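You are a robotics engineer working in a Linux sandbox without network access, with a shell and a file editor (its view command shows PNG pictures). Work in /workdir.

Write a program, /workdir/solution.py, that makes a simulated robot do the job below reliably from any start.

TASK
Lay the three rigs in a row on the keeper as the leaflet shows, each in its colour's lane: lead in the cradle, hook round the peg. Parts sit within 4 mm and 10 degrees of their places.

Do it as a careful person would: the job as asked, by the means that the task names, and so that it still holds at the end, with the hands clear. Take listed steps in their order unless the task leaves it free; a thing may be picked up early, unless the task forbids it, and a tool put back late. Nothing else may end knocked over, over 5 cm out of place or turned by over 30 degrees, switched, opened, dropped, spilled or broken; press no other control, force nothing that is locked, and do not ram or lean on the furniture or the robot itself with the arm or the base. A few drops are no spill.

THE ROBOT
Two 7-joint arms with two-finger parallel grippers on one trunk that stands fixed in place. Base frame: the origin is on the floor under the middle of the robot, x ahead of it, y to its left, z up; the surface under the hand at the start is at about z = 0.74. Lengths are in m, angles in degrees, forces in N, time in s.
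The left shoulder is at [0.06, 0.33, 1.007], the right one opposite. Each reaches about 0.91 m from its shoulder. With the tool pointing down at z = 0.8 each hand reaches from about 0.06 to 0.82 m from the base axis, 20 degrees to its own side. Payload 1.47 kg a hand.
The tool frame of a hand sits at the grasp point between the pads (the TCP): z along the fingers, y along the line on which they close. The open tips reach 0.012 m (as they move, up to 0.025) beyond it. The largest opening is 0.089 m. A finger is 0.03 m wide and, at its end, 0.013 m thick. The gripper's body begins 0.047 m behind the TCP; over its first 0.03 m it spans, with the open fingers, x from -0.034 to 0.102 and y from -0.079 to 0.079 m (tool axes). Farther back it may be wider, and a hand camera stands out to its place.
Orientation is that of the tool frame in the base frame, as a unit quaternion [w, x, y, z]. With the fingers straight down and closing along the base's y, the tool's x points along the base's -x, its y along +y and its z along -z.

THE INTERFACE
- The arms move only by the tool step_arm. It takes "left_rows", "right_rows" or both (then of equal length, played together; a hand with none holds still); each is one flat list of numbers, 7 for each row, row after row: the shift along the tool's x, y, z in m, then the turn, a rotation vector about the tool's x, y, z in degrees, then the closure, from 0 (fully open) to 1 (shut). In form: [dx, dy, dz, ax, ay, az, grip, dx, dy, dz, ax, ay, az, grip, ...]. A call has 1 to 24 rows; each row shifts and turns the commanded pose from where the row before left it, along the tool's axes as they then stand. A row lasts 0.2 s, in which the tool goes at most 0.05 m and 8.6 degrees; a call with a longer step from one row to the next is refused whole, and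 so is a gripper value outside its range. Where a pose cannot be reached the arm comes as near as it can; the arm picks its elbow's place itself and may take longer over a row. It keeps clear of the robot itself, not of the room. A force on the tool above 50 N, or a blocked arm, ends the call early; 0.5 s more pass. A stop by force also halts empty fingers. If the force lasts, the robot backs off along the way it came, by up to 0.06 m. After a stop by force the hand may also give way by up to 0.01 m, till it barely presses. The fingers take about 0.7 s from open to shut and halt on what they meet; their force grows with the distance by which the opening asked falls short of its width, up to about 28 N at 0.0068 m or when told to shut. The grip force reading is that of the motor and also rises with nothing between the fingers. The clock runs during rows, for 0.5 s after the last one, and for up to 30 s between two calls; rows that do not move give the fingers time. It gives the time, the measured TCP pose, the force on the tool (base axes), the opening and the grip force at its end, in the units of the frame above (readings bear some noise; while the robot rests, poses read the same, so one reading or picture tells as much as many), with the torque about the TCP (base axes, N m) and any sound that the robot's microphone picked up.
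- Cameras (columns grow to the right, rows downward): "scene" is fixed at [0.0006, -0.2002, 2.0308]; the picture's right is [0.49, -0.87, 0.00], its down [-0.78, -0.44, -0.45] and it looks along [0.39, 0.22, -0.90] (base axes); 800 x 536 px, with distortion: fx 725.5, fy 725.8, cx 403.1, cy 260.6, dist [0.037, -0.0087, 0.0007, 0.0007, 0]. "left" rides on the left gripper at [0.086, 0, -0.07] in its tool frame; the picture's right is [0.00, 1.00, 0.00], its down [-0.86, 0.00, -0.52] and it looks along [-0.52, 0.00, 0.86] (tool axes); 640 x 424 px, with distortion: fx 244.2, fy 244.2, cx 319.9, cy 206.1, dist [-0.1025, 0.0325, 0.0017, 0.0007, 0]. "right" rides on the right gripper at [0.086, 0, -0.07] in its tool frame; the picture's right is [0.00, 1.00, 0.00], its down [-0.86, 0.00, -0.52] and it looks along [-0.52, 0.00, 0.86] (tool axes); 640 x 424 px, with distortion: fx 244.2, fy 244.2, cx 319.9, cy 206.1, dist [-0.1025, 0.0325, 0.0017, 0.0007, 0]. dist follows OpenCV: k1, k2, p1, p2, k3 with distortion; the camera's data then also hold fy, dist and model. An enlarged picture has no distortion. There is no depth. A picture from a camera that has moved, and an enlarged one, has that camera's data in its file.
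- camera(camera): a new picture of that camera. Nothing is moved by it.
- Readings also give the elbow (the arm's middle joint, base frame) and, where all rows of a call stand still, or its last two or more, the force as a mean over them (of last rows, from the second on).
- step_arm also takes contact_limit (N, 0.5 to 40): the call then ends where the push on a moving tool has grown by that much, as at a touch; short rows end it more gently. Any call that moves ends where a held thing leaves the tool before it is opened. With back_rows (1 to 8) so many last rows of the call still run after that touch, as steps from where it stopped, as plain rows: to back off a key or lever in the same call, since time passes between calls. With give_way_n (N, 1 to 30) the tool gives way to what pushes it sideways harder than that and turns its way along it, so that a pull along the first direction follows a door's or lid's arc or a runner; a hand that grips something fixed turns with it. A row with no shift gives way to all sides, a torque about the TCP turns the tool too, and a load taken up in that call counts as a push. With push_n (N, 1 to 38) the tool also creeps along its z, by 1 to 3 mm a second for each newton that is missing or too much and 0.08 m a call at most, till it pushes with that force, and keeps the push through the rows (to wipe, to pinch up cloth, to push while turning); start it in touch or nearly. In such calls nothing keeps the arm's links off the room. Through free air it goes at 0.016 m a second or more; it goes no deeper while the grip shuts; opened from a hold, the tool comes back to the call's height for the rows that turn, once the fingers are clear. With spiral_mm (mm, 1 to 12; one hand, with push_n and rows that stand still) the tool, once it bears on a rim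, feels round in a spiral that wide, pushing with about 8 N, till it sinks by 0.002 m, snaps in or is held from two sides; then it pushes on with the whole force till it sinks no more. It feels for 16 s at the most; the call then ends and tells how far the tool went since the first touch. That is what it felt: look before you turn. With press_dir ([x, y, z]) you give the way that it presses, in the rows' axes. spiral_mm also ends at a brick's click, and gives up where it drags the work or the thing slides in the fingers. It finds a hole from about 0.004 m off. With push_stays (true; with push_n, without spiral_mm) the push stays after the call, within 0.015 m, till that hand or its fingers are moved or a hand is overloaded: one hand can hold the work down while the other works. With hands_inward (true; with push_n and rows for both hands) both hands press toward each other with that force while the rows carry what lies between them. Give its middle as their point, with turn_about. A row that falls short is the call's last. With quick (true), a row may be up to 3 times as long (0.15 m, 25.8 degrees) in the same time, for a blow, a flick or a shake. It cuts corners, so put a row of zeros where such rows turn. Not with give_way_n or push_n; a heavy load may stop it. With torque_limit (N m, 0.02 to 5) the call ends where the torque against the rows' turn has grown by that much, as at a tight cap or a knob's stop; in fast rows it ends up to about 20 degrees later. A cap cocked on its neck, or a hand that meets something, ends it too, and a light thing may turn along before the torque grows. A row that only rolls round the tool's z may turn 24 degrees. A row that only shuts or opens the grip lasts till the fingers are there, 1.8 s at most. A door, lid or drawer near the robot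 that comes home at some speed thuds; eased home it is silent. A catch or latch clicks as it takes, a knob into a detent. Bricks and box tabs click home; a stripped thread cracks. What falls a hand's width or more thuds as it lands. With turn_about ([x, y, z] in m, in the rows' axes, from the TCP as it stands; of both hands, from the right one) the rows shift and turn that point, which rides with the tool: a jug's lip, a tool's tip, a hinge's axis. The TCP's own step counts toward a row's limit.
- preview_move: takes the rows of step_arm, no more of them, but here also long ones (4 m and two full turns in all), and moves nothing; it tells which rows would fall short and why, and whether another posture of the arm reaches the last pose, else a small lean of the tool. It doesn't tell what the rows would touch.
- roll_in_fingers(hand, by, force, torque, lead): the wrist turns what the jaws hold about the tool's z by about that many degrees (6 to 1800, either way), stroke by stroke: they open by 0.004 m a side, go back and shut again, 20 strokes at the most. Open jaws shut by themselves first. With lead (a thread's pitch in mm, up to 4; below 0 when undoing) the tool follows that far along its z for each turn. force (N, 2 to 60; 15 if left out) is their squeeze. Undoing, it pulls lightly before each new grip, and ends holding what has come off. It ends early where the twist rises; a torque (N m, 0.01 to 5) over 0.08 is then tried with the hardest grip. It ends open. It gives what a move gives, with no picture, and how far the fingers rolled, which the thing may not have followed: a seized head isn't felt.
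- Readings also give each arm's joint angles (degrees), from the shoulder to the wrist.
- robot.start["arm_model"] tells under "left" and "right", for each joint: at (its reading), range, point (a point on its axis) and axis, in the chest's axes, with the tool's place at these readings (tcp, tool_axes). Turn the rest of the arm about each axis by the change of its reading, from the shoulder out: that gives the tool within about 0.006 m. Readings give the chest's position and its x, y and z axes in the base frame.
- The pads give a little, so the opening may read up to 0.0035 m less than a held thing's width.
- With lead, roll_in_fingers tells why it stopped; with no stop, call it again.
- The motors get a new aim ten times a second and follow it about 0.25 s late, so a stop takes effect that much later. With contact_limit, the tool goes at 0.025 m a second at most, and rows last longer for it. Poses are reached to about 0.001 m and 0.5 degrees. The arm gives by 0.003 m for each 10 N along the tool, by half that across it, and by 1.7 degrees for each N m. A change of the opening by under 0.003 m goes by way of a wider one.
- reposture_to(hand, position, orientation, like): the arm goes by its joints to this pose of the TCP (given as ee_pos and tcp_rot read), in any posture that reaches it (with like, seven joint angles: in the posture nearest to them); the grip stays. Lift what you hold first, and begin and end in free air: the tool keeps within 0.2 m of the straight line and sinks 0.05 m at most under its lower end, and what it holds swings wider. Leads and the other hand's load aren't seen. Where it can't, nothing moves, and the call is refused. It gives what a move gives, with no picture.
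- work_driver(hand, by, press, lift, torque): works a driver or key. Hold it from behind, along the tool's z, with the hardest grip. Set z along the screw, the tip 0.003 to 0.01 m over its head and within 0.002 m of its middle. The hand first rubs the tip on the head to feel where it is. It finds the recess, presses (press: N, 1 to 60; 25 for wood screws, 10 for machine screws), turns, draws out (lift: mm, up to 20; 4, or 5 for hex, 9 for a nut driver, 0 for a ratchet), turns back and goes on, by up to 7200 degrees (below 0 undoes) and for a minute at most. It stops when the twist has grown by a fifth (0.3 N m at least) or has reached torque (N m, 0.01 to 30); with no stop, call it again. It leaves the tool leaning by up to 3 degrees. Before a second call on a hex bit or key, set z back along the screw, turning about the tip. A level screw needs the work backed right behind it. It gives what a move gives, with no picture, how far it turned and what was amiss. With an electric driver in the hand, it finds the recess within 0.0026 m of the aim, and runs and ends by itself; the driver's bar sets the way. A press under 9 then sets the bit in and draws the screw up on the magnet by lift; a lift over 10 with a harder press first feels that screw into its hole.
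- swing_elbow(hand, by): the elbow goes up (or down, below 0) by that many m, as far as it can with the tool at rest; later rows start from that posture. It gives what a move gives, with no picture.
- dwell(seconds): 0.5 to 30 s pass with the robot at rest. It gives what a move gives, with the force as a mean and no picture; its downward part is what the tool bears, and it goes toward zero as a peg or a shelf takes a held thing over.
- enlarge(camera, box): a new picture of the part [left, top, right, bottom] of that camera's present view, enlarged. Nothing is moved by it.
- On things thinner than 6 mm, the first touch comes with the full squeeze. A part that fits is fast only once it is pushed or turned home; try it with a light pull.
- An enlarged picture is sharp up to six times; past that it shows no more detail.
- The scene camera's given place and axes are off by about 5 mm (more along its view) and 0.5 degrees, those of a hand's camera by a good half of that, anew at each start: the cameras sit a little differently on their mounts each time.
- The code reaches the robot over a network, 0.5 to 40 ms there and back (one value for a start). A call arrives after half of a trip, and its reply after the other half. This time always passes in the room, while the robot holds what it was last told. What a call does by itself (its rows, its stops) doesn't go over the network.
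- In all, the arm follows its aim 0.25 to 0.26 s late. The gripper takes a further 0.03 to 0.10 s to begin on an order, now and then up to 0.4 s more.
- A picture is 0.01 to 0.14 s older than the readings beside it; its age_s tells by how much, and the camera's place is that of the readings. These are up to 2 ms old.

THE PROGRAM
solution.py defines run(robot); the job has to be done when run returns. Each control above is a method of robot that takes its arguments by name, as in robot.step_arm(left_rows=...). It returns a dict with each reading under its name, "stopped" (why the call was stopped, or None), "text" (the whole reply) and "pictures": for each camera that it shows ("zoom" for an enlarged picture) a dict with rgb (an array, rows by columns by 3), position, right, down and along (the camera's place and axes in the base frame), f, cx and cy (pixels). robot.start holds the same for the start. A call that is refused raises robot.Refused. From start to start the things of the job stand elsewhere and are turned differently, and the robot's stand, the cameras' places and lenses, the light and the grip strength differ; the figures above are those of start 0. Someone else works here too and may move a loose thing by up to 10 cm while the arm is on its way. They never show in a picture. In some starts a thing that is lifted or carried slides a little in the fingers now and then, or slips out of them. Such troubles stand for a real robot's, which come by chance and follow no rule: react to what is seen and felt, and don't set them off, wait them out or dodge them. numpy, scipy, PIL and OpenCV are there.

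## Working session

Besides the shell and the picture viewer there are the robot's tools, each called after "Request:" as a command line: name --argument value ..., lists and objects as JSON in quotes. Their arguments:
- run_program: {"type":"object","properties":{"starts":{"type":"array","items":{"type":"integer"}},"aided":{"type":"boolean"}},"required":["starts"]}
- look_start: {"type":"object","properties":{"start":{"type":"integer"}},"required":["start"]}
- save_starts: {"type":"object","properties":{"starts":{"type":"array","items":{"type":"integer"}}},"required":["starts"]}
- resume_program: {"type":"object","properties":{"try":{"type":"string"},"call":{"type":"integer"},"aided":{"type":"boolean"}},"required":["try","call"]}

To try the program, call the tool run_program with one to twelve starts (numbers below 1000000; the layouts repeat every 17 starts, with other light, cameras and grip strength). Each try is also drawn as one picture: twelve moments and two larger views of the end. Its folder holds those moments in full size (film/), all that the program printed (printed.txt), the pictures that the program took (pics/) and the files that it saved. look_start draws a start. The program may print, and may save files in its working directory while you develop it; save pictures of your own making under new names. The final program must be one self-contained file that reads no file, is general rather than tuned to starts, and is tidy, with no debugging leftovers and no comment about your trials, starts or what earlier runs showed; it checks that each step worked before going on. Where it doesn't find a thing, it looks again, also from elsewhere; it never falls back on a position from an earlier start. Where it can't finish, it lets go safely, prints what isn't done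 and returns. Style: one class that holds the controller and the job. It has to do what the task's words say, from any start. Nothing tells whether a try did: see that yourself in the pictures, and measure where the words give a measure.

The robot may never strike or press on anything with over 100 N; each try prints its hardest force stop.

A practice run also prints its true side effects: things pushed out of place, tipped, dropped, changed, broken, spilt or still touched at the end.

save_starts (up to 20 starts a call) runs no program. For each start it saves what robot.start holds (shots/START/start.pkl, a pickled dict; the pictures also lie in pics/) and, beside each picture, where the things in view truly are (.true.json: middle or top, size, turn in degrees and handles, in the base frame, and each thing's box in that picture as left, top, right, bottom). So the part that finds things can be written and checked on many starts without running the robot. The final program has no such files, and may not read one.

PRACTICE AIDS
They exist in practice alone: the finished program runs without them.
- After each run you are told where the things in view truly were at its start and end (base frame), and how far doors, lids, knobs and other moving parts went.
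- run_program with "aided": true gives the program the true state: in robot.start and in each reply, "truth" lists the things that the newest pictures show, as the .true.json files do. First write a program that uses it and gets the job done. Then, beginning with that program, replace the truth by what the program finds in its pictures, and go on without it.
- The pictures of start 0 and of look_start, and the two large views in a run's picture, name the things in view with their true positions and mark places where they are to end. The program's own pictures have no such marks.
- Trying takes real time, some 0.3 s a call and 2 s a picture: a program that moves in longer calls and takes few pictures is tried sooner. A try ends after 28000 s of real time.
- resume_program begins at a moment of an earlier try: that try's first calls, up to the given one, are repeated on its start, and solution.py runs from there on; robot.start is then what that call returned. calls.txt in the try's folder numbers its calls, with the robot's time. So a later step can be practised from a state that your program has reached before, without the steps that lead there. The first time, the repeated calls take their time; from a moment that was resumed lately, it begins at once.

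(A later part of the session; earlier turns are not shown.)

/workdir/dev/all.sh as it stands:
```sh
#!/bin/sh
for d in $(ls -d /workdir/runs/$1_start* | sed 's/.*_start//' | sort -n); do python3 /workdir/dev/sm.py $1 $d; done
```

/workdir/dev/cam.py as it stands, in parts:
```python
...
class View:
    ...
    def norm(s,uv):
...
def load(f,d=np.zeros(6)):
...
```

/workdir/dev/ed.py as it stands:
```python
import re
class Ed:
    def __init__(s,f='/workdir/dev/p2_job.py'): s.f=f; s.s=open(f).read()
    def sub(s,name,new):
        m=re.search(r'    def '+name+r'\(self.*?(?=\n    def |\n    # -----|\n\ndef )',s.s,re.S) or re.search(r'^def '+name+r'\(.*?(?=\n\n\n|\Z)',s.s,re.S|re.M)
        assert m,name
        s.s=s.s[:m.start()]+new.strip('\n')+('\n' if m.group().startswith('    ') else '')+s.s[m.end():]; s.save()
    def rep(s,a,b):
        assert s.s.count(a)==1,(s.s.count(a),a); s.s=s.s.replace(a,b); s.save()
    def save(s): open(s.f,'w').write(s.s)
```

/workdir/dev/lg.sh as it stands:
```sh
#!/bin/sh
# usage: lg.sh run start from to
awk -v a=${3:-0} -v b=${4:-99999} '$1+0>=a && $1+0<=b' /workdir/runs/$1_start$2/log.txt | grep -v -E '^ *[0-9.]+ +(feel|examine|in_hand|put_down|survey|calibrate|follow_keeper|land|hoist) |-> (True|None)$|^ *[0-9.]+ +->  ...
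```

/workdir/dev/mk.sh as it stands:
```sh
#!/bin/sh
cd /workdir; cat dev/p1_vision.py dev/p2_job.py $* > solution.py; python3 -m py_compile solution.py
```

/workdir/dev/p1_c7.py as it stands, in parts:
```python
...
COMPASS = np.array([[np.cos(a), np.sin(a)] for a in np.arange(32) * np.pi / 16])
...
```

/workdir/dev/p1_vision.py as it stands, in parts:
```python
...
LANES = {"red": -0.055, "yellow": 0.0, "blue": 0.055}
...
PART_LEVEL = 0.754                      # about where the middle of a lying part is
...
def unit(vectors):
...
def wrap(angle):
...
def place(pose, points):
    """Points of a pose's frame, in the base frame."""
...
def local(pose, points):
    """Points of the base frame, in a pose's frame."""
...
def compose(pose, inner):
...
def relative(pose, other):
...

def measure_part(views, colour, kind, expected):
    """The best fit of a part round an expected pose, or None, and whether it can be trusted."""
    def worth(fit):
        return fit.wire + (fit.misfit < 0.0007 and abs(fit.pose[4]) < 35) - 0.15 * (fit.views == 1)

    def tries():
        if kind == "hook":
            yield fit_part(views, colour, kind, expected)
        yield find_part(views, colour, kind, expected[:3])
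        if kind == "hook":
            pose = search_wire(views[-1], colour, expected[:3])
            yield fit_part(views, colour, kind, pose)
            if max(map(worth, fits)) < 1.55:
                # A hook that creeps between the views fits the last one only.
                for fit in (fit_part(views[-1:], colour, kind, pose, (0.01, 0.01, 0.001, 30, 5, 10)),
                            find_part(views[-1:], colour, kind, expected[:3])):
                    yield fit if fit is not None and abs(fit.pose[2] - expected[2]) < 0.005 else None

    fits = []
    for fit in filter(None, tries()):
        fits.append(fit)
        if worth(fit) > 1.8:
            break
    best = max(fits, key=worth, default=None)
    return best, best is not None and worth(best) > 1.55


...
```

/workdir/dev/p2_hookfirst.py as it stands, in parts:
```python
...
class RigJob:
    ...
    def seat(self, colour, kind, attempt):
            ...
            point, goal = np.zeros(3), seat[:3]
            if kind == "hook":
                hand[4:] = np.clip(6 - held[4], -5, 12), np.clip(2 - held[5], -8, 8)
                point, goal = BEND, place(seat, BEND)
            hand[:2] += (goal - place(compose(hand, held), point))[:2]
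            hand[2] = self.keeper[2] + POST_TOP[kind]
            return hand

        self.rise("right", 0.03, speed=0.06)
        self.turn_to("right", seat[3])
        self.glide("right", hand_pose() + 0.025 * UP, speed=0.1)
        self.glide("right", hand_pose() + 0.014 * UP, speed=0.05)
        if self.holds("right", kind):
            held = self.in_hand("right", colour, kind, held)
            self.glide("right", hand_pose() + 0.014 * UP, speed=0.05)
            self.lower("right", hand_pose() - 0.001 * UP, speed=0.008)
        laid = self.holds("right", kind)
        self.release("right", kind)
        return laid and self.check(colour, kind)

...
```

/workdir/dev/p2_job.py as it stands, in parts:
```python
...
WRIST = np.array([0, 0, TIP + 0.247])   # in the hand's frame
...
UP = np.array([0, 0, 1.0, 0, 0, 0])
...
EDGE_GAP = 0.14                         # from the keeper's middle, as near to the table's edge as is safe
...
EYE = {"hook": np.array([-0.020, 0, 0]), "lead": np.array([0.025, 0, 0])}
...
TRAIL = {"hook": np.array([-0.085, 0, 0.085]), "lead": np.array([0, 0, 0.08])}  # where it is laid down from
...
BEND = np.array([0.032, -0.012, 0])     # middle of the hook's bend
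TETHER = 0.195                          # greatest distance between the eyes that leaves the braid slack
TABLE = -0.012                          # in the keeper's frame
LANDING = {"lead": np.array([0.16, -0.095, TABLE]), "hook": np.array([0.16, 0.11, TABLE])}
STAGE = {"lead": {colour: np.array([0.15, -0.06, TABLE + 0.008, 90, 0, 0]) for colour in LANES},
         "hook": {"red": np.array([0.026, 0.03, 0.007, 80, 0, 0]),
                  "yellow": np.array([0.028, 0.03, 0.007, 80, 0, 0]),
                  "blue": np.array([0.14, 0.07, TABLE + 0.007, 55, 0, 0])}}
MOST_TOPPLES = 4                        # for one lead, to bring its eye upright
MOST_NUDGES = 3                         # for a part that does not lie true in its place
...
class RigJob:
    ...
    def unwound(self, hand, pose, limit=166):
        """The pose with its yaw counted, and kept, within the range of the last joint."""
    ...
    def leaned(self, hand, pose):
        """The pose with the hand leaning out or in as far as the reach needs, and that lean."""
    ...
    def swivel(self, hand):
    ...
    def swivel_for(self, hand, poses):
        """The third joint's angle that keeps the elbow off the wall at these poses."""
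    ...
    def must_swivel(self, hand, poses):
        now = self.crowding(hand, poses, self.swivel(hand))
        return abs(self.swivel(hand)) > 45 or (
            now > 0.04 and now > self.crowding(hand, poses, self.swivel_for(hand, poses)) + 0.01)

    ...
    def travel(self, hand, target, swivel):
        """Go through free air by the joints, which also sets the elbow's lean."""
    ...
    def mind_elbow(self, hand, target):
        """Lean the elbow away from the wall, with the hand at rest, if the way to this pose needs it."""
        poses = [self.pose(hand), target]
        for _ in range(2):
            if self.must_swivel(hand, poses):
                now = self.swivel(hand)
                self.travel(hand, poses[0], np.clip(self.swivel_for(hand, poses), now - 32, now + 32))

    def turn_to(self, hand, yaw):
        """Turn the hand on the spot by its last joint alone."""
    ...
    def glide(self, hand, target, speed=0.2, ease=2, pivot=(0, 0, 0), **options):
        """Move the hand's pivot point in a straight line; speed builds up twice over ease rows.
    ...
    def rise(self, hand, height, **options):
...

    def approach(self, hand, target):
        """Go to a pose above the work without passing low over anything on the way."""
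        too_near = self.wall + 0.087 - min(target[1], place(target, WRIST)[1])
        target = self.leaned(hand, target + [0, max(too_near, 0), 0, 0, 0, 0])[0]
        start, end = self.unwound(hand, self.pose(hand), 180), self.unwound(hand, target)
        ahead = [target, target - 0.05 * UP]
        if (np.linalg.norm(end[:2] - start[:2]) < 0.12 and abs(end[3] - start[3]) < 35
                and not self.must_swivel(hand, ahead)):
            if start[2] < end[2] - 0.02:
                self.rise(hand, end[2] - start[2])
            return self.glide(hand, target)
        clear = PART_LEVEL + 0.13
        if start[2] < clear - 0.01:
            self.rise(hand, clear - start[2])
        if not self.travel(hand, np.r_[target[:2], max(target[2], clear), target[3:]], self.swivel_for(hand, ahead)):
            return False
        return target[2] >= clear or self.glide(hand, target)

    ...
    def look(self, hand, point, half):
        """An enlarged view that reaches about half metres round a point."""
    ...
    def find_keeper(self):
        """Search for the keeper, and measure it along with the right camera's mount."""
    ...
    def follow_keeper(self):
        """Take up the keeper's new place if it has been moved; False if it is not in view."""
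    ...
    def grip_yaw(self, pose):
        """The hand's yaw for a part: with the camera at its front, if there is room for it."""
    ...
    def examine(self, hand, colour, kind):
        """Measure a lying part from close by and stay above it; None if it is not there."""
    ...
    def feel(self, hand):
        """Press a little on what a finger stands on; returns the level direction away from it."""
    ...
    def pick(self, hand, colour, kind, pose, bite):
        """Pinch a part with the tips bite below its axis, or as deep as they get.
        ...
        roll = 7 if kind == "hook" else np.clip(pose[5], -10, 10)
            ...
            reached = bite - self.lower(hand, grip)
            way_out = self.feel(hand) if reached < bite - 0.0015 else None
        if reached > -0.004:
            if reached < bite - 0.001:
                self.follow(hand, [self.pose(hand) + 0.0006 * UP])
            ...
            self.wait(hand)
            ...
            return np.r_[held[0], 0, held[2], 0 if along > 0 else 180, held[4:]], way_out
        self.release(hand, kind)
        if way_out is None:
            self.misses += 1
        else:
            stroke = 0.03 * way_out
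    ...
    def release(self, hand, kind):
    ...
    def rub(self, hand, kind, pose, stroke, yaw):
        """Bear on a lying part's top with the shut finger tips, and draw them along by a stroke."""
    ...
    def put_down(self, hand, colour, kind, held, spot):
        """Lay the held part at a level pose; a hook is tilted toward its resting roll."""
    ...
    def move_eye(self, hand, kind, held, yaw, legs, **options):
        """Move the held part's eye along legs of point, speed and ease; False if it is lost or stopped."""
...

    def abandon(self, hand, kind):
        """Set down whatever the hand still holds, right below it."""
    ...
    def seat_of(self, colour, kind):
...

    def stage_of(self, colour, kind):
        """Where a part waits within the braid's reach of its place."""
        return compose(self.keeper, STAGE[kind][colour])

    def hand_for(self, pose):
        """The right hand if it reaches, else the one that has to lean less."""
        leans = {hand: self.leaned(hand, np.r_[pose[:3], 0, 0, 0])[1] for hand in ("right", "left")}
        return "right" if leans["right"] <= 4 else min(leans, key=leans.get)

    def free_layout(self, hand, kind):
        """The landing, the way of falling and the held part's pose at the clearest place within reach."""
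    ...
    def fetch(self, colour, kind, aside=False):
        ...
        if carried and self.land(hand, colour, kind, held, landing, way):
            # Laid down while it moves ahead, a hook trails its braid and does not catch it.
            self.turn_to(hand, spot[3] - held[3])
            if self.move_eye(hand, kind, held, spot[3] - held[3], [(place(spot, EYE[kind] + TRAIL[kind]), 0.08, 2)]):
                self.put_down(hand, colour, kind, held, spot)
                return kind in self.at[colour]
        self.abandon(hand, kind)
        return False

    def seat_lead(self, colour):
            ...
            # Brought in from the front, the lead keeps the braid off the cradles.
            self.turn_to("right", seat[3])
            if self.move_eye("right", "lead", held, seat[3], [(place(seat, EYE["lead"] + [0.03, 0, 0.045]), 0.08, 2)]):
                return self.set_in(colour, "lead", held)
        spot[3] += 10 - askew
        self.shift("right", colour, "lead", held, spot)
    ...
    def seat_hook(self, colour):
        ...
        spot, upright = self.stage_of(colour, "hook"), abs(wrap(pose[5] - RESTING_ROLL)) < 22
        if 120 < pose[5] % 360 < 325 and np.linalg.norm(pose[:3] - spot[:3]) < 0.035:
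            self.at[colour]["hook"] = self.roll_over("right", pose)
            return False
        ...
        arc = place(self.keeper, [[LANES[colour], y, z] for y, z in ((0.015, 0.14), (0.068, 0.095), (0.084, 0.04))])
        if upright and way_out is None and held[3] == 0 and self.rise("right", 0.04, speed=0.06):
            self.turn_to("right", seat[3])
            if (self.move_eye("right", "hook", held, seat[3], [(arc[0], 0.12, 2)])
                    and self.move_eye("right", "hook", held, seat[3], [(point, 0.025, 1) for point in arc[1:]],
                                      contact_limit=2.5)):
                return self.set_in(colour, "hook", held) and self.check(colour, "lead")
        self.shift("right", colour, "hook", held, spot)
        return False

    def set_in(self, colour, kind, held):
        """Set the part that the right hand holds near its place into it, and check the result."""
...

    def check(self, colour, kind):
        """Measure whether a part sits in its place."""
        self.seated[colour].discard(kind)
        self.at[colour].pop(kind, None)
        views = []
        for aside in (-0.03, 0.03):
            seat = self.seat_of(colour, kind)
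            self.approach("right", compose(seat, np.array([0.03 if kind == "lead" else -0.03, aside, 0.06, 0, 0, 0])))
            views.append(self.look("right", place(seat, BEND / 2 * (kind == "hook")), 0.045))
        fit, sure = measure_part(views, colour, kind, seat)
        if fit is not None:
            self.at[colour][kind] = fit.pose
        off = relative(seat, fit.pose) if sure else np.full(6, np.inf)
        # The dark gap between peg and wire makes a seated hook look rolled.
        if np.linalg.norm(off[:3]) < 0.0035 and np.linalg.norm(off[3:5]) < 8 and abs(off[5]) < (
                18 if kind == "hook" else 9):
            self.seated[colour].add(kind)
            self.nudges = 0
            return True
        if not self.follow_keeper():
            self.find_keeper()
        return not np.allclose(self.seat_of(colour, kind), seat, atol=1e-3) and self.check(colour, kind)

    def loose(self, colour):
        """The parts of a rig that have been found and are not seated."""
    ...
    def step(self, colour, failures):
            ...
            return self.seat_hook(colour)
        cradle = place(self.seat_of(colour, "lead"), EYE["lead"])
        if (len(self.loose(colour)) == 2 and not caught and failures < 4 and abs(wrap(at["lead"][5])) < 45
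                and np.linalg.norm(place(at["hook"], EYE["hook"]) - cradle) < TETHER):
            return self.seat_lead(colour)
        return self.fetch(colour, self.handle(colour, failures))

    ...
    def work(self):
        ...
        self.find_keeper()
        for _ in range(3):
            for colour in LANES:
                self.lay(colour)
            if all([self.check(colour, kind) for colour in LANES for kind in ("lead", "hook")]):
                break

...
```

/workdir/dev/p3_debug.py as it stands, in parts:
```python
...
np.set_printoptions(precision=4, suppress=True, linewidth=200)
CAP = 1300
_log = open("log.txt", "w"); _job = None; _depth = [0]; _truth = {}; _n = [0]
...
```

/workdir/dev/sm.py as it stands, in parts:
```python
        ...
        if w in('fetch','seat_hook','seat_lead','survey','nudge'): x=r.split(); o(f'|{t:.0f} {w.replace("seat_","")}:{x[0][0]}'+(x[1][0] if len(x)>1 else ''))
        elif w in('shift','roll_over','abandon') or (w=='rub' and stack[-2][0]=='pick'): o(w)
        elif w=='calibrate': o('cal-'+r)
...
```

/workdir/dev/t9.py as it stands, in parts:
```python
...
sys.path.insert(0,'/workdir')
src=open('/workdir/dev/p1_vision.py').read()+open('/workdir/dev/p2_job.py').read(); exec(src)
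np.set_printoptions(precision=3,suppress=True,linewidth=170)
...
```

```bash
cd /workdir; python3 - <<'E'
import json,glob,numpy as np
for s in range(17):
    f=glob.glob(f'/workdir/shots/{s}/pics/*scene.true.json')
    if not f: continue
    t=json.load(open(f[0])); t=t['things'] if isinstance(t,dict) else t
    d={x['name']:x for x in t}
    k=d['rig keeper']; b=d.get('rig parts board'); l=d.get('rig leaflet')
    print(s,np.round(k['centre'],3),k['yaw'],k.get('size'),'board',b and np.round(np.array(b['centre'])-k['centre'],3),b and b['yaw'],b and b.get('size'),'leaf',l and np.round(np.array(l['centre'])-k['centre'],3),l and l.get('size'))
E
```

```text
0 [ 0.51  -0.28   0.753] -90.0 [0.33, 0.18, 0.027] board [ 0.01   0.355 -0.006] -90.0 [0.32, 0.28, 0.015] leaf None None
1 [ 0.51  -0.33   0.753] -90.0 [0.33, 0.18, 0.027] board [ 0.01   0.355 -0.006] -90.0 [0.32, 0.28, 0.015] leaf [0.286 0.068 0.12 ] [0.42, 0.193, 0.265]
2 [ 0.36  -0.38   0.753] -90.0 [0.33, 0.18, 0.027] board [ 0.012  0.382 -0.006] -93.0 [0.32, 0.28, 0.015] leaf [0.359 0.179 0.12 ] [0.42, 0.193, 0.265]
3 [ 0.46  -0.28   0.753] -90.0 [0.33, 0.18, 0.027] board [ 0.046  0.363 -0.006] -95.0 [0.32, 0.28, 0.015] leaf [0.374 0.199 0.12 ] [0.42, 0.193, 0.265]
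4 [ 0.36  -0.28   0.753] -90.0 [0.33, 0.18, 0.027] board [ 0.01   0.355 -0.006] -90.0 [0.32, 0.28, 0.015] leaf [0.375 0.186 0.12 ] [0.42, 0.193, 0.265]
5 [ 0.36  -0.33   0.753] -90.0 [0.33, 0.18, 0.027] board [-0.021  0.395 -0.006] -89.0 [0.32, 0.28, 0.015] leaf [0.362 0.213 0.12 ] [0.42, 0.193, 0.265]
6 [ 0.36  -0.28   0.753] -90.0 [0.33, 0.18, 0.027] board [-0.003  0.376 -0.006] -93.0 [0.32, 0.28, 0.015] leaf [0.387 0.169 0.12 ] [0.42, 0.193, 0.265]
7 [ 0.51  -0.28   0.753] -90.0 [0.33, 0.18, 0.027] board [ 0.029  0.377 -0.006] -91.0 [0.32, 0.28, 0.015] leaf None None
8 [ 0.46  -0.28   0.753] -90.0 [0.33, 0.18, 0.027] board [ 0.01   0.381 -0.006] -83.0 [0.32, 0.28, 0.015] leaf None None
9 [ 0.51  -0.33   0.753] -90.0 [0.33, 0.18, 0.027] board [ 0.069  0.375 -0.006] -94.0 [0.32, 0.28, 0.015] leaf None None
10 [ 0.51  -0.28   0.753] -90.0 [0.33, 0.18, 0.027] board [ 0.051  0.362 -0.006] -82.0 [0.32, 0.28, 0.015] leaf None None
11 [ 0.36  -0.33   0.753] -90.0 [0.33, 0.18, 0.027] board [ 0.041  0.348 -0.006] -88.0 [0.32, 0.28, 0.015] leaf [0.356 0.074 0.12 ] [0.42, 0.193, 0.265]
12 [ 0.41  -0.28   0.753] -90.0 [0.33, 0.18, 0.027] board [ 0.015  0.397 -0.006] -93.0 [0.32, 0.28, 0.015] leaf None None
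13 [ 0.51  -0.28   0.753] -90.0 [0.33, 0.18, 0.027] board [-0.001  0.372 -0.006] -88.0 [0.32, 0.28, 0.015] leaf None None
14 [ 0.56  -0.33   0.753] -90.0 [0.33, 0.18, 0.027] board [ 0.016  0.351 -0.006] -89.0 [0.32, 0.28, 0.015] leaf None None
15 [ 0.46  -0.28   0.753] -90.0 [0.33, 0.18, 0.027] board [ 0.045  0.395 -0.006] -85.0 [0.32, 0.28, 0.015] leaf None None
16 [ 0.36  -0.33   0.753] -90.0 [0.33, 0.18, 0.027] board [-0.009  0.353 -0.006] -91.0 [0.32, 0.28, 0.015] leaf [0.371 0.098 0.12 ] [0.42, 0.193, 0.265]
```

```bash
cd /workdir/dev; cat > /tmp/e1.py <<'E'
import sys; sys.path.insert(0,'/workdir/dev')
from ed import Ed
v=Ed('/workdir/dev/p1_vision.py')
v.rep('''def measure_part(views, colour, kind, expected):
    """The best fit of a part round an expected pose, or None, and whether it can be trusted."""
    def worth(fit):
        return fit.wire + (fit.misfit < 0.0007 and abs(fit.pose[4]) < 35) - 0.15 * (fit.views == 1)
''','''def measure_part(views, colour, kind, expected, favour=0.0):
    """The best fit of a part round an expected pose, or None, and whether it can be trusted.

    In the choice between fits, one that is rolled as expected gains favour.
    """
    def worth(fit):
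        return fit.wire + (fit.misfit < 0.0007 and abs(fit.pose[4]) < 35) - 0.15 * (fit.views == 1)
''')
v.rep('''    best = max(fits, key=worth, default=None)
''','''    best = max(fits, key=lambda fit: worth(fit) + favour * (abs(wrap(fit.pose[5] - expected[5])) < 30), default=None)
''')
e=Ed()
e.rep('''STAGE = {"lead": {colour: np.array([0.15, -0.06, TABLE + 0.008, 90, 0, 0]) for colour in LANES},
         "hook": {"red": np.array([0.026, 0.03, 0.007, 80, 0, 0]),
                  "yellow": np.array([0.028, 0.03, 0.007, 80, 0, 0]),
                  "blue": np.array([0.14, 0.07, TABLE + 0.007, 55, 0, 0])}}
''','''STAGE = {"lead": np.array([0.15, -0.06, TABLE + 0.008, 90, 0, 0]),
         "hook": np.array([0.17, 0.12, TABLE + 0.007, 85, 0, 0])}
NEAR_STAGE = {"red": np.array([0.026, 0.03, 0.007, 80, 0, 0]),      # for a hook, within the tether
              "yellow": np.array([0.028, 0.03, 0.007, 80, 0, 0]),
              "blue": np.array([0.14, 0.085, TABLE + 0.007, 65, 0, 0])}
''')
e.sub('stage_of','''
    def stage_of(self, colour, kind):
        """Where a part waits. A hook on the table is drawn along by its lead, which straightens the braid."""
        near = kind == "hook" and (colour == "red" or "lead" in self.seated[colour])
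        return compose(self.keeper, NEAR_STAGE[colour] if near else STAGE[kind])

    def tether(self, colour):
        """From the eye of a seated lead to that of its hook."""
        return place(self.at[colour]["hook"], EYE["hook"]) - place(self.seat_of(colour, "lead"), EYE["lead"])
''')
e.rep('''        return abs(self.swivel(hand)) > 45 or (
            now > 0.04 and''','''        return abs(self.swivel(hand)) > 45 or (
            now > 0.05 and''')
e.rep('''        for _ in range(2):
            if self.must_swivel(hand, poses):
                now = self.swivel(hand)
                self.travel(hand, poses[0], np.clip(self.swivel_for(hand, poses), now - 32, now + 32))
''','''        for _ in range(3):
            if self.must_swivel(hand, poses):
                now = self.swivel(hand)
                self.travel(hand, poses[0], np.clip(self.swivel_for(hand, poses), now - 24, now + 24))
''')
e.sub('approach','''
    def off_wall(self, hand, pose, gap):
        """The pose within reach, with hand and wrist at least this far from the wall."""
        too_near = self.wall + gap - min(pose[1], place(pose, WRIST)[1])
        return self.leaned(hand, pose + [0, max(too_near, 0), 0, 0, 0, 0])[0]

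    def approach(self, hand, target):
        """Go to a pose above the work without passing low over anything on the way."""
        target = self.off_wall(hand, target, 0.092)
        start, end = self.unwound(hand, self.pose(hand), 180), self.unwound(hand, target)
        ahead = [target, target - 0.05 * UP]
        if (np.linalg.norm(end[:2] - start[:2]) < 0.12 and abs(end[3] - start[3]) < 35
                and not self.must_swivel(hand, ahead)):
            if start[2] < end[2] - 0.02:
                self.rise(hand, end[2] - start[2])
            return self.glide(hand, target)
        # A way by the joints is curved, so it begins and ends well off the table and the wall.
        out, back = (self.off_wall(hand, pose + max(PART_LEVEL + 0.13 - pose[2], 0) * UP, 0.125)
                     for pose in (start, end))
        if np.linalg.norm(out[:3] - start[:3]) > 0.01:
            self.glide(hand, out)
        return (self.travel(hand, back, self.swivel_for(hand, ahead))
                and (np.allclose(back[:3], end[:3]) or self.glide(hand, target)))
''')
e.rep('''            way_out = self.feel(hand) if reached < bite - 0.0015 else None
        if reached > -0.004:
''','''            way_out = self.feel(hand) if reached < bite - 0.002 else None
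        if reached > (-0.003 if kind == "hook" else 0):
''')
e.sub('shift','''
    def lift_and_turn(self, hand, yaw):
        """Lift the held part and turn it; for a wide turn, so high that its braid hangs below the fingers."""
        pose = self.pose(hand)
        turn = self.unwound(hand, np.r_[pose[:3], yaw, pose[4:]])[3] - self.unwound(hand, pose, 180)[3]
        self.rise(hand, PART_LEVEL + (0.04 if abs(turn) < 100 else 0.13) - pose[2], speed=0.06)
        self.turn_to(hand, yaw)

    def shift(self, hand, colour, kind, held, spot):
        """Move the held part a little way, and lay it at a level pose."""
        self.lift_and_turn(hand, spot[3] - held[3])
        self.glide(hand, np.r_[spot[:2], spot[2] + 0.04, self.pose(hand)[3:]], speed=0.1)
        self.put_down(hand, colour, kind, held, spot)
''')
e.rep('''    def abandon(self, hand, kind):''','''    def lay_down(self, hand, colour, kind, held, spot):
        """Lay a part down from on high; moving ahead as it sinks, a hook trails its braid clear of itself."""
        self.turn_to(hand, spot[3] - held[3])
        if self.move_eye(hand, kind, held, spot[3] - held[3], [(place(spot, EYE[kind] + TRAIL[kind]), 0.08, 2)]):
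            self.put_down(hand, colour, kind, held, spot)
            return kind in self.at[colour]
        return self.abandon(hand, kind)

    def abandon(self, hand, kind):''')
e.rep('''        self.release(hand, kind)

    # ------------------------------------------------------------ the job''','''        self.release(hand, kind)
        return False

    # ------------------------------------------------------------ the job''')
e.rep('''            # Laid down while it moves ahead, a hook trails its braid and does not catch it.
            self.turn_to(hand, spot[3] - held[3])
            if self.move_eye(hand, kind, held, spot[3] - held[3], [(place(spot, EYE[kind] + TRAIL[kind]), 0.08, 2)]):
                self.put_down(hand, colour, kind, held, spot)
                return kind in self.at[colour]
        self.abandon(hand, kind)
        return False
''','''            return self.lay_down(hand, colour, kind, held, spot)
        return self.abandon(hand, kind)
''')
e.rep('''            self.turn_to("right", seat[3])
            if self.move_eye("right", "lead", held, seat[3], [(place(seat, EYE["lead"] + [0.03, 0, 0.045]), 0.08, 2)]):
                return self.set_in(colour, "lead", held)
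''','''            self.lift_and_turn("right", seat[3])
            way_in = place(seat, EYE["lead"] + [[0.03, 0, 0.045], [0, 0, 0.04]])
            if self.move_eye("right", "lead", held, seat[3], [(point, 0.08, 2) for point in way_in]):
                line = self.tether(colour)
                self.at[colour]["hook"][:2] -= unit(line)[:2] * max(np.linalg.norm(line) - TETHER, 0)
                return self.set_in(colour, "lead", held)
''')
e.rep('''        if 120 < pose[5] % 360 < 325 and np.linalg.norm(pose[:3] - spot[:3]) < 0.035:
''','''        has_room = np.linalg.norm(pose[:3] - spot[:3]) < 0.035 or local(self.keeper, pose[:3])[0] > 0.13
        if 120 < pose[5] % 360 < 325 and has_room and np.linalg.norm(self.tether(colour)) < TETHER + 0.009:
''')
e.rep('''        if upright and way_out is None and held[3] == 0 and self.rise("right", 0.04, speed=0.06):
            self.turn_to("right", seat[3])
            if (self.move_eye("right", "hook", held, seat[3], [(arc[0], 0.12, 2)])
                    and self.move_eye("right", "hook", held, seat[3], [(point, 0.025, 1) for point in arc[1:]],
                                      contact_limit=2.5)):
                return self.set_in(colour, "hook", held) and self.check(colour, "lead")
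        self.shift("right", colour, "hook", held, spot)
        return False
''','''        self.rise("right", 0.03, speed=0.06)
        self.move_eye("right", "hook", held, self.pose("right")[3], [(arc[0], 0.12, 2)])
        if upright and way_out is None and held[3] == 0:
            self.turn_to("right", seat[3])
            if self.move_eye("right", "hook", held, seat[3], [(point, 0.025, 1) for point in arc], contact_limit=2.5):
                return self.set_in(colour, "hook", held) and self.check(colour, "lead")
            self.move_eye("right", "hook", held, seat[3], [(arc[0], 0.06, 2)])
        self.lay_down("right", colour, "hook", held, spot)
        return False
''')
e.sub('check','''
    def check(self, colour, kind):
        """Measure whether a part sits in its place; a doubt is settled by looks from elsewhere."""
        self.seated[colour].discard(kind)
        self.at[colour].pop(kind, None)
        for back, asides in ((0.03, (-0.03, 0.03)), (0.015, (0.045, 0)), (0.045, (-0.045, 0.01))):
            seat, views = self.seat_of(colour, kind), []
            for aside in asides:
                self.approach("right", compose(seat, np.array([back * np.sign(EYE[kind][0]), aside, 0.06, 0, 0, 0])))
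                views.append(self.look("right", place(seat, BEND / 2 * (kind == "hook")), 0.045))
            fit, sure = measure_part(views, colour, kind, seat, favour=0.15)
            if fit is not None:
                self.at[colour][kind] = fit.pose
            off = relative(seat, fit.pose) if sure else np.full(6, np.inf)
            # The dark gap between peg and wire makes a seated hook look rolled.
            if np.linalg.norm(off[:3]) < 0.0035 and np.linalg.norm(off[3:5]) < 8 and abs(off[5]) < (
                    18 if kind == "hook" else 9):
                self.seated[colour].add(kind)
                self.nudges = 0
                return True
            if not self.follow_keeper():
                self.find_keeper()
        return False
''')
e.rep('''        cradle = place(self.seat_of(colour, "lead"), EYE["lead"])
        if (len(self.loose(colour)) == 2 and not caught and failures < 4 and abs(wrap(at["lead"][5])) < 45
                and np.linalg.norm(place(at["hook"], EYE["hook"]) - cradle) < TETHER):
''','''        if (len(self.loose(colour)) == 2 and not caught and failures < 4 and abs(wrap(at["lead"][5])) < 45
                and (np.linalg.norm(self.tether(colour)) < TETHER
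                     or np.linalg.norm(at["hook"][:3] - self.stage_of(colour, "hook")[:3]) < 0.05)):
''')
E
python3 /tmp/e1.py; sed -i 's/^CAP = 1300/CAP = 1700/' p3_debug.py; cd ..; dev/mk.sh dev/p3_debug.py; python3 -c "import solution"; cat dev/t9.py; awk 'length>120' dev/p1_vision.py dev/p2_job.py
```

```text
import sys,pickle,numpy as np
sys.path.insert(0,'/workdir')
src=open('/workdir/dev/p1_vision.py').read()+open('/workdir/dev/p2_job.py').read(); exec(src)
np.set_printoptions(precision=3,suppress=True,linewidth=170)
def job(s):
    st=pickle.load(open(f'/workdir/shots/{s}/start.pkl','rb')); return RigJob(SimpleNamespace(start=st))
if __name__=='__main__':
    j=job(7); print(np.array(j.model['right']['point'])+j.chest, np.array(j.model['right']['axis']), j.model['right']['at'])
    for p in ([.34,-.26,.87],[.30,-.395,.77],[.30,-.395,1.05],[.30,-.18,.77],[.45,-.395,.77],[.45,-.395,.88],[.44,-.375,1.05],[.49,-.37,.78],[.51,-.39,1.05],[.56,-.395,.77],[.66,-.38,.77],[.66,-.39,1.05]):
        o=[]
        for s in (-60,-45,-30,-15,0,15,30,45,60):
            q,h=j.posture('right',np.r_[p,90,0,0],s); o.append(f'{h[1]*1000:5.0f}')
        print(p,' '.join(o),'J2',j.posture('right',np.r_[p,90,0,0],0)[0][1].round())
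```

```bash
cd /workdir/dev; cat > /tmp/e2.py <<'E'
import sys; sys.path.insert(0,'/workdir/dev')
from ed import Ed
e=Ed()
e.rep('''        has_room = np.linalg.norm(pose[:3] - spot[:3]) < 0.035 or local(self.keeper, pose[:3])[0] > 0.13
        if 120 < pose[5] % 360 < 325 and has_room and np.linalg.norm(self.tether(colour)) < TETHER + 0.009:
''','''        has_room = np.linalg.norm(pose[:3] - spot[:3]) < 0.035 or (
            local(self.keeper, pose[:3])[0] > 0.13 and np.linalg.norm(self.tether(colour)) < TETHER + 0.009)
        if 120 < pose[5] % 360 < 325 and has_room:
''')
e.rep('''            stroke = 0.03 * way_out
            stroke[0] = max(stroke[0], min(self.keeper[0] - EDGE_GAP - pose[0], 0))
            self.rub(hand, kind, pose, stroke, yaw)
            self.at[colour][kind] = pose + np.r_[0.7 * stroke, 0, 0, 0]
        return None, None
''','''            self.at[colour][kind] = self.drag(hand, kind, pose, way_out)
        return None, None
''')
e.rep('''    def roll_over(self, hand, pose):''','''    def drag(self, hand, kind, pose, way):
        """Draw a lying part a little way along, but not to the table's edge; returns its likely pose."""
        stroke = 0.03 * way
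        stroke[0] = max(stroke[0], min(self.keeper[0] - EDGE_GAP - pose[0], 0))
        self.rub(hand, kind, pose, stroke, self.grip_yaw(pose))
        return pose + np.r_[0.7 * stroke, 0, 0, 0]

    def roll_over(self, hand, pose):''')
e.rep('''        pose = self.examine(hand, colour, kind)
        held, way_out = (None, None) if pose is None else self.pick(hand, colour, kind, pose, 0.004)
        if held is None:
''','''        rough, pose = self.at[colour][kind], self.examine(hand, colour, kind)
        if pose is None:
            self.misses += 1
            if not self.at[colour] and self.misses % 2 == 0:
                # Two parts that lie together show as one odd patch, until one is drawn away.
                self.drag(hand, kind, rough, np.r_[COMPASS[6 * self.misses % len(COMPASS)], 0])
            return False
        held, way_out = self.pick(hand, colour, kind, pose, 0.004)
        if held is None:
''')
E
python3 /tmp/e2.py; sed -i 's/\(feel calibrate survey\)/drag \1/' p3_debug.py sm.py; sed -i "s/elif w in('shift','roll_over','abandon')/elif w in('shift','roll_over','abandon','drag')/" sm.py; cd ..; dev/mk.sh dev/p3_debug.py; python3 -c "import solution"; python3 -m pyflakes dev/p2_job.py 2>/dev/null | grep -v "undefined name" | head
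```

```text
(no output)
```

Request:
run_program --starts '[6,8,9,10]' --aided true

```text
start 6: the program ran to its end; ended at 1062 s after 774 calls; force stops 0; side effects: none; picture: runs/022_start6/film.png
truly, at the start (base frame, m): red beaded hook middle [0.6, 0.012, 0.745], turned 135.0 degrees; red lead weight middle [0.559, 0.136, 0.748], turned 29.0 degrees; yellow beaded hook middle [0.269, 0.207, 0.756], turned -86.0 degrees; yellow lead weight middle [0.285, 0.093, 0.758], turned 11.0 degrees; blue beaded hook middle [0.385, 0.104, 0.754], turned 151.0 degrees; blue lead weight middle [0.306, 0.041, 0.757], turned -64.0 degrees; rig keeper middle [0.36, -0.28, 0.753], turned -90.0 degrees; blue rig braid middle [0.36, 0.078, 0.75]; rig parts board middle [0.357, 0.096, 0.747], turned -93.0 degrees; rig leaflet middle [0.747, -0.111, 0.873], turned -95.0 degrees; yellow rig braid middle [0.273, 0.109, 0.75]; red rig braid middle [0.566, 0.074, 0.741]
truly, at the end (base frame, m): red beaded hook middle [0.307, -0.164, 0.759], turned -92.0 degrees; red lead weight middle [0.298, -0.397, 0.76], turned -91.0 degrees; yellow beaded hook middle [0.363, -0.164, 0.759], turned -90.0 degrees; yellow lead weight middle [0.353, -0.397, 0.76], turned -88.0 degrees; blue beaded hook middle [0.418, -0.164, 0.759], turned -90.0 degrees; blue lead weight middle [0.408, -0.397, 0.76], turned -90.0 degrees
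t 1062.0 pics 140 {'red': ['hook', 'lead'], 'yellow': ['hook', 'lead'], 'blue': ['hook', 'lead']}

start 8: the program ran to its end; ended at 1700 s after 1430 calls; force stops 0; side effects: none; picture: runs/022_start8/film.png
truly, at the start (base frame, m): red beaded hook middle [0.467, 0.138, 0.754], turned 157.0 degrees; red lead weight middle [0.547, 0.087, 0.757], turned -61.0 degrees; yellow beaded hook middle [0.632, 0.215, 0.745], turned 125.0 degrees; yellow lead weight middle [0.479, 0.2, 0.757], turned -168.0 degrees; blue beaded hook middle [0.385, 0.203, 0.754], turned 77.0 degrees; blue lead weight middle [0.449, 0.069, 0.757], turned 4.0 degrees; yellow rig braid middle [0.565, 0.216, 0.748]; blue rig braid middle [0.423, 0.15, 0.75]; red rig braid middle [0.501, 0.112, 0.75]; rig parts board middle [0.47, 0.101, 0.747], turned -83.0 degrees; rig keeper middle [0.46, -0.28, 0.753], turned -90.0 degrees
truly, at the end (base frame, m): red beaded hook middle [0.408, -0.165, 0.759], turned -90.0 degrees; red lead weight middle [0.398, -0.397, 0.76], turned -89.0 degrees; yellow beaded hook middle [0.628, -0.425, 0.745], turned 85.0 degrees; yellow lead weight middle [0.634, -0.375, 0.749], turned -104.0 degrees; blue beaded hook middle [0.517, -0.164, 0.759], turned -90.0 degrees; blue lead weight middle [0.508, -0.397, 0.76], turned -90.0 degrees; rig parts board middle [0.47, 0.101, 0.747], turned -83.0 degrees; blue rig braid middle [0.505, -0.279, 0.753]; rig keeper middle [0.46, -0.28, 0.753], turned -90.0 degrees; rig leaflet middle [0.842, -0.146, 0.873], turned -96.0 degrees
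EXCEPTION
t 1700.1 pics 317 {'red': ['hook', 'lead'], 'yellow': [], 'blue': ['hook', 'lead']}

start 9: the program ran to its end; ended at 815 s after 592 calls; force stops 0; side effects: none; picture: runs/022_start9/film.png
truly, at the start (base frame, m): red beaded hook middle [0.527, 0.146, 0.754], turned 140.0 degrees; red lead weight middle [0.601, 0.033, 0.757], turned 166.0 degrees; yellow beaded hook middle [0.413, 0.154, 0.745], turned -108.0 degrees; yellow lead weight middle [0.395, 0.012, 0.748], turned 139.0 degrees; blue beaded hook middle [0.57, 0.263, 0.745], turned -77.0 degrees; blue lead weight middle [0.607, 0.132, 0.757], turned 180.0 degrees; yellow rig braid middle [0.423, 0.062, 0.745]; rig parts board middle [0.579, 0.045, 0.747], turned -94.0 degrees; red rig braid middle [0.558, 0.092, 0.75]; rig keeper middle [0.51, -0.33, 0.753], turned -90.0 degrees; blue rig braid middle [0.574, 0.149, 0.75]
truly, at the end (base frame, m): red beaded hook middle [0.458, -0.214, 0.759], turned -90.0 degrees; red lead weight middle [0.447, -0.448, 0.76], turned -90.0 degrees; yellow beaded hook middle [0.512, -0.215, 0.759], turned -91.0 degrees; yellow lead weight middle [0.504, -0.447, 0.76], turned -90.0 degrees; blue beaded hook middle [0.567, -0.214, 0.759], turned -90.0 degrees; blue lead weight middle [0.559, -0.447, 0.76], turned -90.0 degrees
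t 814.7 pics 100 {'red': ['hook', 'lead'], 'yellow': ['hook', 'lead'], 'blue': ['hook', 'lead']}

start 10: the program ran to its end; ended at 1370 s after 1000 calls; force stops 0; side effects: none; picture: runs/022_start10/film.png
truly, at the start (base frame, m): red beaded hook middle [0.416, 0.01, 0.745], turned -45.0 degrees; red lead weight middle [0.616, -0.017, 0.757], turned -86.0 degrees; yellow beaded hook middle [0.347, 0.192, 0.745], turned 122.0 degrees; yellow lead weight middle [0.39, 0.063, 0.748], turned 22.0 degrees; blue beaded hook middle [0.656, 0.255, 0.75], turned 121.0 degrees; blue lead weight middle [0.486, 0.271, 0.748], turned -139.0 degrees; red rig braid middle [0.522, -0.027, 0.75]; rig keeper middle [0.51, -0.28, 0.753], turned -90.0 degrees; yellow rig braid middle [0.333, 0.135, 0.732]; blue rig braid middle [0.562, 0.299, 0.742]; rig parts board middle [0.561, 0.082, 0.747], turned -82.0 degrees
truly, at the end (base frame, m): red beaded hook middle [0.457, -0.164, 0.759], turned -90.0 degrees; red lead weight middle [0.448, -0.398, 0.76], turned -89.0 degrees; yellow beaded hook middle [0.512, -0.164, 0.759], turned -91.0 degrees; yellow lead weight middle [0.503, -0.397, 0.76], turned -90.0 degrees; blue beaded hook middle [0.567, -0.164, 0.759], turned -89.0 degrees; blue lead weight middle [0.557, -0.398, 0.76], turned -90.0 degrees
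t 1370.3 pics 187 {'red': ['hook', 'lead'], 'yellow': ['hook', 'lead'], 'blue': ['hook', 'lead']}
```

```bash
cd /workdir; dev/all.sh 022 | cut -c1-3800
```

```text
6: cal-right |27 survey:r |40 fetch:rh |98 lead:r ring60/t120 shift |128 fetch:rh |180 lead:r ring0/t180 ok[89 t180] |220 hook:r roll_over |236 hook:r ok[88 t0] ok[89 t180] |292 survey:y |302 fetch:yh STOP:the arm was blocked (f LAND-FAIL abandon |357 survey:y ONLY(lead) |391 fetch:yl |444 lead:y ring60/t60 shift |474 fetch:yh |527 lead:y EXAM-NONE(v65) |540 survey:y |548 lead:y EXAM-NONE(v71) |565 survey:y |576 lead:y EXAM-NONE(v77) |587 survey:y |594 lead:y EXAM-NONE(v83) |612 survey:y |623 fetch:yh |673 lead:y ring0/t180 ok[92 t180] |716 hook:y |748 hook:y roll_over |765 hook:y roll_over |785 hook:y ok[90 t0] ok[92 t180] |833 survey:b |843 fetch:bh |907 lead:b ring0/t0 ok[90 t0] |946 hook:b ok[90 t0] ok[90 t0] ok[89 t180] ok[88 t0] ok[92 t180] ok[90 t0] ok[90 t0] ok[90 t0] END 1057
8: cal-right |24 survey:r |36 fetch:rh |95 lead:r ring0/t0 ok[91 t0] |136 hook:r ok[90 t0] ok[91 t0] |184 survey:y |195 fetch:yh cal-left aside LEFT |259 fetch:yh |316 lead:y ring-60/t60 shift |348 fetch:yh |398 lead:y ring60/t120 shift |429 fetch:yh SHORT15 STOP:the arm was blocked (f LAND-FAIL abandon STOP:the arm was blocked; t |492 survey:y ONLY(lead) |522 fetch:yl STOP:the arm was blocked; t SHORT9 MISS(v62) |532 survey:y SHORT10 ONLY(lead) |552 fetch:yl STOP:the arm was blocked; t MISS(v70) |562 survey:y ONLY(lead) |583 fetch:yl STOP:the arm was blocked; t SHORT8 MISS(v78) |595 survey:y SHORT8 ONLY(lead) |615 fetch:yl STOP:the arm was blocked; t MISS(v86) |625 survey:y ONLY(lead) |645 fetch:yl STOP:the arm was blocked; t SHORT10 MISS(v94) |656 survey:y SHORT11 ONLY(lead) |673 fetch:yl STOP:the arm was blocked; t SHORT9 MISS(v102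) |685 survey:y SHORT10 ONLY(lead) |706 fetch:yl STOP:the arm was blocked; t MISS(v110) |717 survey:y ONLY(lead) |736 fetch:yl STOP:the arm was blocked; t SHORT9 MISS(v118) |747 survey:y SHORT10 ONLY(lead) |765 fetch:yl STOP:the arm was blocked; t MISS(v126) |775 survey:y ONLY(lead) |793 fetch:yl STOP:the arm was blocked; t SHORT9 MISS(v134) |804 survey:y SHORT10 ONLY(lead) |822 fetch:yl STOP:the arm was blocked; t SHORT9 MISS(v142) |833 survey:y SHORT9 ONLY(lead) |854 fetch:yl STOP:the arm was blocked; t MISS(v150) |864 survey:y ONLY(lead) |883 fetch:yl STOP:the arm was blocked; t MISS(v158) |893 survey:y ONLY(lead) |914 fetch:yl STOP:the arm was blocked; t MISS(v166) |924 survey:y ONLY(lead) |944 fetch:yl STOP:the arm was blocked; t MISS(v174) |954 survey:y ONLY(lead) |975 fetch:yl STOP:the arm was blocked; t SHORT8 MISS(v182) |986 survey:y SHORT8 ONLY(lead) |1004 fetch:yl STOP:the arm was blocked; t MISS(v190) |1015 survey:y ONLY(lead) |1033 fetch:yl STOP:the arm was blocked; t MISS(v198) |1044 survey:y ONLY(lead) |1064 fetch:yl STOP:the arm was blocked; t SHORT9 MISS(v206) |1075 survey:y ONLY(lead) |1095 fetch:yl STOP:the arm was blocked; t MISS(v214) |1105 survey:y ONLY(lead) |1122 fetch:yl STOP:the arm was blocked; t MISS(v222) |1133 survey:y ONLY(lead) |1152 fetch:yl STOP:the arm was blocked; t SHORT9 MISS(v230) |1164 survey:y SHORT9 ONLY(lead) |1182 fetch:yl STOP:the arm was blocked; t MISS(v238) |1193 survey:y ONLY(lead) |1210 fetch:yl STOP:the arm was blocked; t SHORT10 MISS(v246) |1221 survey:b SHORT11 |1232 fetch:bh |1293 lead:b drag MISS(v254) |1318 lead:b ring-60/t128 shift |1347 fetch:bh |1397 lead:b drag MISS(v263) |1424 lead:b ring60/t120 shift |1452 fetch:bh |1502 lead:b ring0/t180 ok[90 t180] |1540 hook:b ok[90 t0] ok[90 t180] ok[91 t0] ok[90 t0] BAD(v288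)[90 t0] BAD(v305)[-95 t13] ok[90 t180] ok[90 t0] |1676 survey:y if self.state['clock'] > CAP: raise TimeoutError TimeoutError END 1700
9: cal-right |24 survey:r |35 fetch:rh |92 lead:r SIDE(v14) SLIP shift |119 survey:r |129 lead:r ring0/t180 ok[90 t180] |168 hook:r ok[90 t0] ok[90 t180] |216 survey:y |227 fetch:yh |280 lead:y ring0/t180 ok[91 t180] |319 hook:y ok[89 t0] ok[90 t180] |370 survey:b |381 fetch:bh cal-left aside LEFT |445 fetch:bh |513 lead:b ring-60/t60 shift |546 fetch:bh |596 lead:b ring60/t125 shift |627 fetch:bh |676 lead:b ring0/t180 ok[90 t174] |713 hook:b ok[90 t0] ok[90 t180] ok[90 t180] ok[90 t0] ok[90 t180] ok[89 t0] ok[90 t180] ok[90 t0] END 810
10: cal-right |24 survey:r |36 fetch:rh drag MISS(v11) |61 fetch:rh drag MISS(v13) |84 fetch:rl |135 fetch:rh EXAM-NONE(v18) |142 survey:r |151 fetch:rh |201 lead:r ring0/t0 ok[91 t0] |241 hook:r roll_over |262 hook:r ok[90 t0] ok[91 t0] |311 survey:y |321 fetch:yh |381 lead:y ring-60/t120 shift |412 fetch:yh SHORT14 STOP:the arm was blocked (f LAND-FAIL abandon |465 survey:y ONLY(lead) |497 fetch:yl |548 lead:y EXAM-NONE(v69) |563 survey:y |572 lead:y EXAM-NONE(v75) |585 survey:y |597 lead:y EXAM-NONE(v81) |614 survey:y |622 lead:y EXAM-NONE(v87) |636 survey:y |648 fetch:yh EXAM-NONE(v91) |654 survey:y |662 fetch:yh |722 lead:y ring-60/t120 shift |753 fetch:yh |805 lead:y ring0/t171 BAD(v116)[90 t162] |859 nudge:yl BAD(v125)[90 t167] |888 nudge:yl ok[90 t180] |902 hook:y |933 hook:y roll_over |950 hook:y roll_over |969 hook:y ok[89 t0] ok[90 t180] |1023 survey:b |1035 fetch:bh cal-left drag MISS(v148) |1072 fetch:bh SIDE(v150) shift SHORT22 |1099 fetch:bl SHORT14 |1157 lead:b ring0/t9 ok[90 t0] |1203 hook:b EXAM-NONE(v162) |1210 survey:b |1219 hook:b roll_over |1240 hook:b roll_over |1261 hook:b ok[91 t0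] ok[90 t0] ok[91 t0] ok[90 t0] ok[90 t180] ok[89 t0] ok[90 t0] ok[91 t0] END 1364
```

```bash
cd /workdir; W=230 dev/lg.sh 022 6 315 360 | grep -v " fit "; echo; W=230 dev/lg.sh 022 8 440 535 | grep -v " fit "; echo;  W=230 dev/lg.sh 022 10 425 466 | grep -v " fit "; grep -h "blocked" runs/022_start8/log.txt | head -3
```

```text
315 -> [.0003 .0000 .0045 0.0 0.6 -7.4] None
315 layout keep yellow hook [.2873 .0948 .7599 -172.6 -8.6 5.7] way 150 [ .538 -.391 0.74 ] [.5234 -.1613 .7466 84.6 0.0 0.0]
333 follow_keeper
334 keeper 41 [.3542 -.2795 .7516 -0.6 0.0 0.0] [2.1 1.5 2.6] [-0.03 -0.26 0.55] 0.24 [0.36, -0.28, .753]
334 -> .
334 layout keep yellow hook [.2873 .0948 .7599 -172.6 -8.6 5.7] way 150 [ .538 -.391 0.74 ] [.5234 -.1613 .7466 84.6 0.0 0.0]
344 fol None [.4462 -.3169 .9345 89.7 -0.3 0.2] off [-0.2 1.1 -0.3] F [0.5, -0.3, 0.6] w .0135 J3 -18.8 cr .079
348 fol the arm was blocked (f [.3598 -.2681 .8797 90.3 1.0 0.5] off [11.6 -7.6 4.8] F [0.1, 0.0, -0.6] w .0135 J3 -5.7 cr .082
348 -> False
348 abandon right hook
350 fol None [.3596 -.2683 .7943 90.3 1.0 0.5] off [-0.2 -0.2 0.3] F [-0.9, -0.4, 0.6] w .0135 J3 -6.7 cr .064
353 fol touch [.3589 -.2678 .7544 90.3 1.0 0.5] off [-0.9 0.3 15.4] F [-0.8, -0.2, 1.7] w .0135 J3 -6.9 cr .050
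356 fol None [.3597 -.2673 .7991 90.3 1.0 0.5] off [ 0.4 -0.3 -0.3] F [-0.7, -0.1, 0.7] w .0206 J3 -6.5 cr .065
356 -> False
356 -> False
358 fol None [.3592 -.2665 .8847 90.3 1.1 0.5] off [-0.5 0.8 0.7] F [-0.5, 0.2, 0.5] w .0884 J3 -5.5 cr .083

447 -> [-.0004 .0000 .0041 180.0 0.2 7.9] None
447 layout keep yellow hook [.6037 -.3422 .7482 39.8 -0.2 60.0] way 100 [ .618 -.406 0.74 ] [.6242 -.1618 .7468 84.7 0.0 0.0]
458 fol None [.5983 -.2588 .8705 -51.7 -0.0 0.3] off [-0.7 0.1 0.5] F [0.3, 0.3, 1.3] w .0136 J3 -61.5 cr .000
462 fol None [.6238 -.3437 .9151 -167.4 -0.1 0.1] off [ 0.4 -1.1 1. ] F [-0.9, -0.4, 0.3] w .0136 J3 -79.6 cr .000
475 fol None [.6199 -.4107 1.0531 91.1 -0.6 -0.4] off [ 1.7 15.3 3.2] F [0.2, -0.2, -1.3] w .0136 J3 -16.6 cr .051
475 follow_keeper
476 keeper 50 [.4549 -.2806 .7518 -0.4 0.0 0.0] [-1.9 -1.9 -1.1] [-0.26 -0.27 0.19] 0.27 [0.46, -0.28, .753]
476 -> .
476 layout keep yellow hook [.6037 -.3422 .7482 39.8 -0.2 60.0] way 100 [ .618 -.406 0.74 ] [.6242 -.1618 .7468 84.7 0.0 0.0]
478 fol the arm was blocked (f [.6234 -.4121 1.0437 92.1 0.0 -1.3] off [ 3.4 21.7 48. ] F [0.4, -0.3, -1.2] w .0136 J3 -16.3 cr .051
478 -> False
478 abandon right hook
481 fol the arm was blocked; t [.6230 -.4132 .8887 91.8 0.0 -1.0] off [-0.3 -1.1 94.7] F [0.3, 0.2, 0.1] w .0136 J3 -14.5 cr .050
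488 fol touch [.6235 -.4118 .7801 91.8 0.0 -1.5] off [ 0.2 0.3 41.1] F [0.1, 0.9, 0.5] w .0136 J3 -11.9 cr .051
492 -> False
492 -> False
522 -> {'lead': '[.6297 -.4075 .7456 120.6 -14.4 -5.4]'}
522 fetch yellow lead
528 pick right yellow lead [.6281 -.4031 .7525 118.5 -19.3 -16.1] .004
529 fol the arm was blocked; t [.6351 -.3973 .7855 120.0 -3.0 -5.7] off [ 8.7 8.5 17.3] F [-0.3, 0.2, -0.1] w .0271 J3 -9.5 cr .057
531 fol None [.6307 -.3930 .8256 120.6 -3.5 -5.5] off [-1.9 8.8 -4.8] F [-0.8, -0.3, 0.4] w .0271 J3 -9.6 cr .057
531 -> None None
531 -> False
533 fol None [.6321 -.3482 .8887 119.9 -2.8 -5.8] off [ 1.4 -10.2 4.7] F [0.3, -0.2, -0.6] w .0886 J3 -9.1 cr .047

432 -> [.0013 .0000 .0025 180.0 -1.1 8.6] None
432 layout keep yellow hook [.6526 -.3379 .7486 160.4 -0.1 -60.0] way 100 [ .668 -.403 0.74 ] [.6713 -.1585 .7468 85.4 0.0 0.0]
451 fol None [.6699 -.4107 1.0549 91.3 0.0 -0.6] off [ 1.4 13.7 3. ] F [0.6, 0.6, -1.5] w .014 J3 -12.6 cr .060
451 follow_keeper
452 keeper 52 [.5001 -.2810 .7518 0.3 0.0 0.0] [-0.4 -3. -6.1] [-0.31 -0.04 -0.44] 0.34 [0.51, -0.28, .753]
452 -> .
452 layout keep yellow hook [.6526 -.3379 .7486 160.4 -0.1 -60.0] way 100 [ .668 -.403 0.74 ] [.6713 -.1585 .7468 85.4 0.0 0.0]
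454 fol the arm was blocked (f [.6745 -.4116 1.0433 92.5 0.3 -1.9] off [ 4.2 20.7 45.5] F [-0.8, 0.1, -1.8] w .014 J3 -12.2 cr .059
454 -> False
454 abandon right hook
462 fol touch [.6748 -.4127 .7438 92.1 0.3 -1.9] off [ 0.3 -1.1 4.8] F [0.3, 0.0, 1.1] w .014 J3 -9.5 cr .057
465 -> False
465 -> False
 478.8    follow right the arm was blocked (f [0.6234 -0.4121 1.0437 92.1 0.0 -1.3] off [ 3.4 21.7 48. ] F [0.4, -0.3, -1.2] w 0.0136 J3 -16.3 cr 0.051
 481.8    follow right the arm was blocked; t [0.6230 -0.4132 0.8887 91.8 0.0 -1.0] off [-0.3 -1.1 94.7] F [0.3, 0.2, 0.1] w 0.0136 J3 -14.5 cr 0.050
 529.6    follow right the arm was blocked; t [0.6351 -0.3973 0.7855 120.0 -3.0 -5.7] off [ 8.7  8.5 17.3] F [-0.3, 0.2, -0.1] w 0.0271 J3 -9.5 cr 0.057
```

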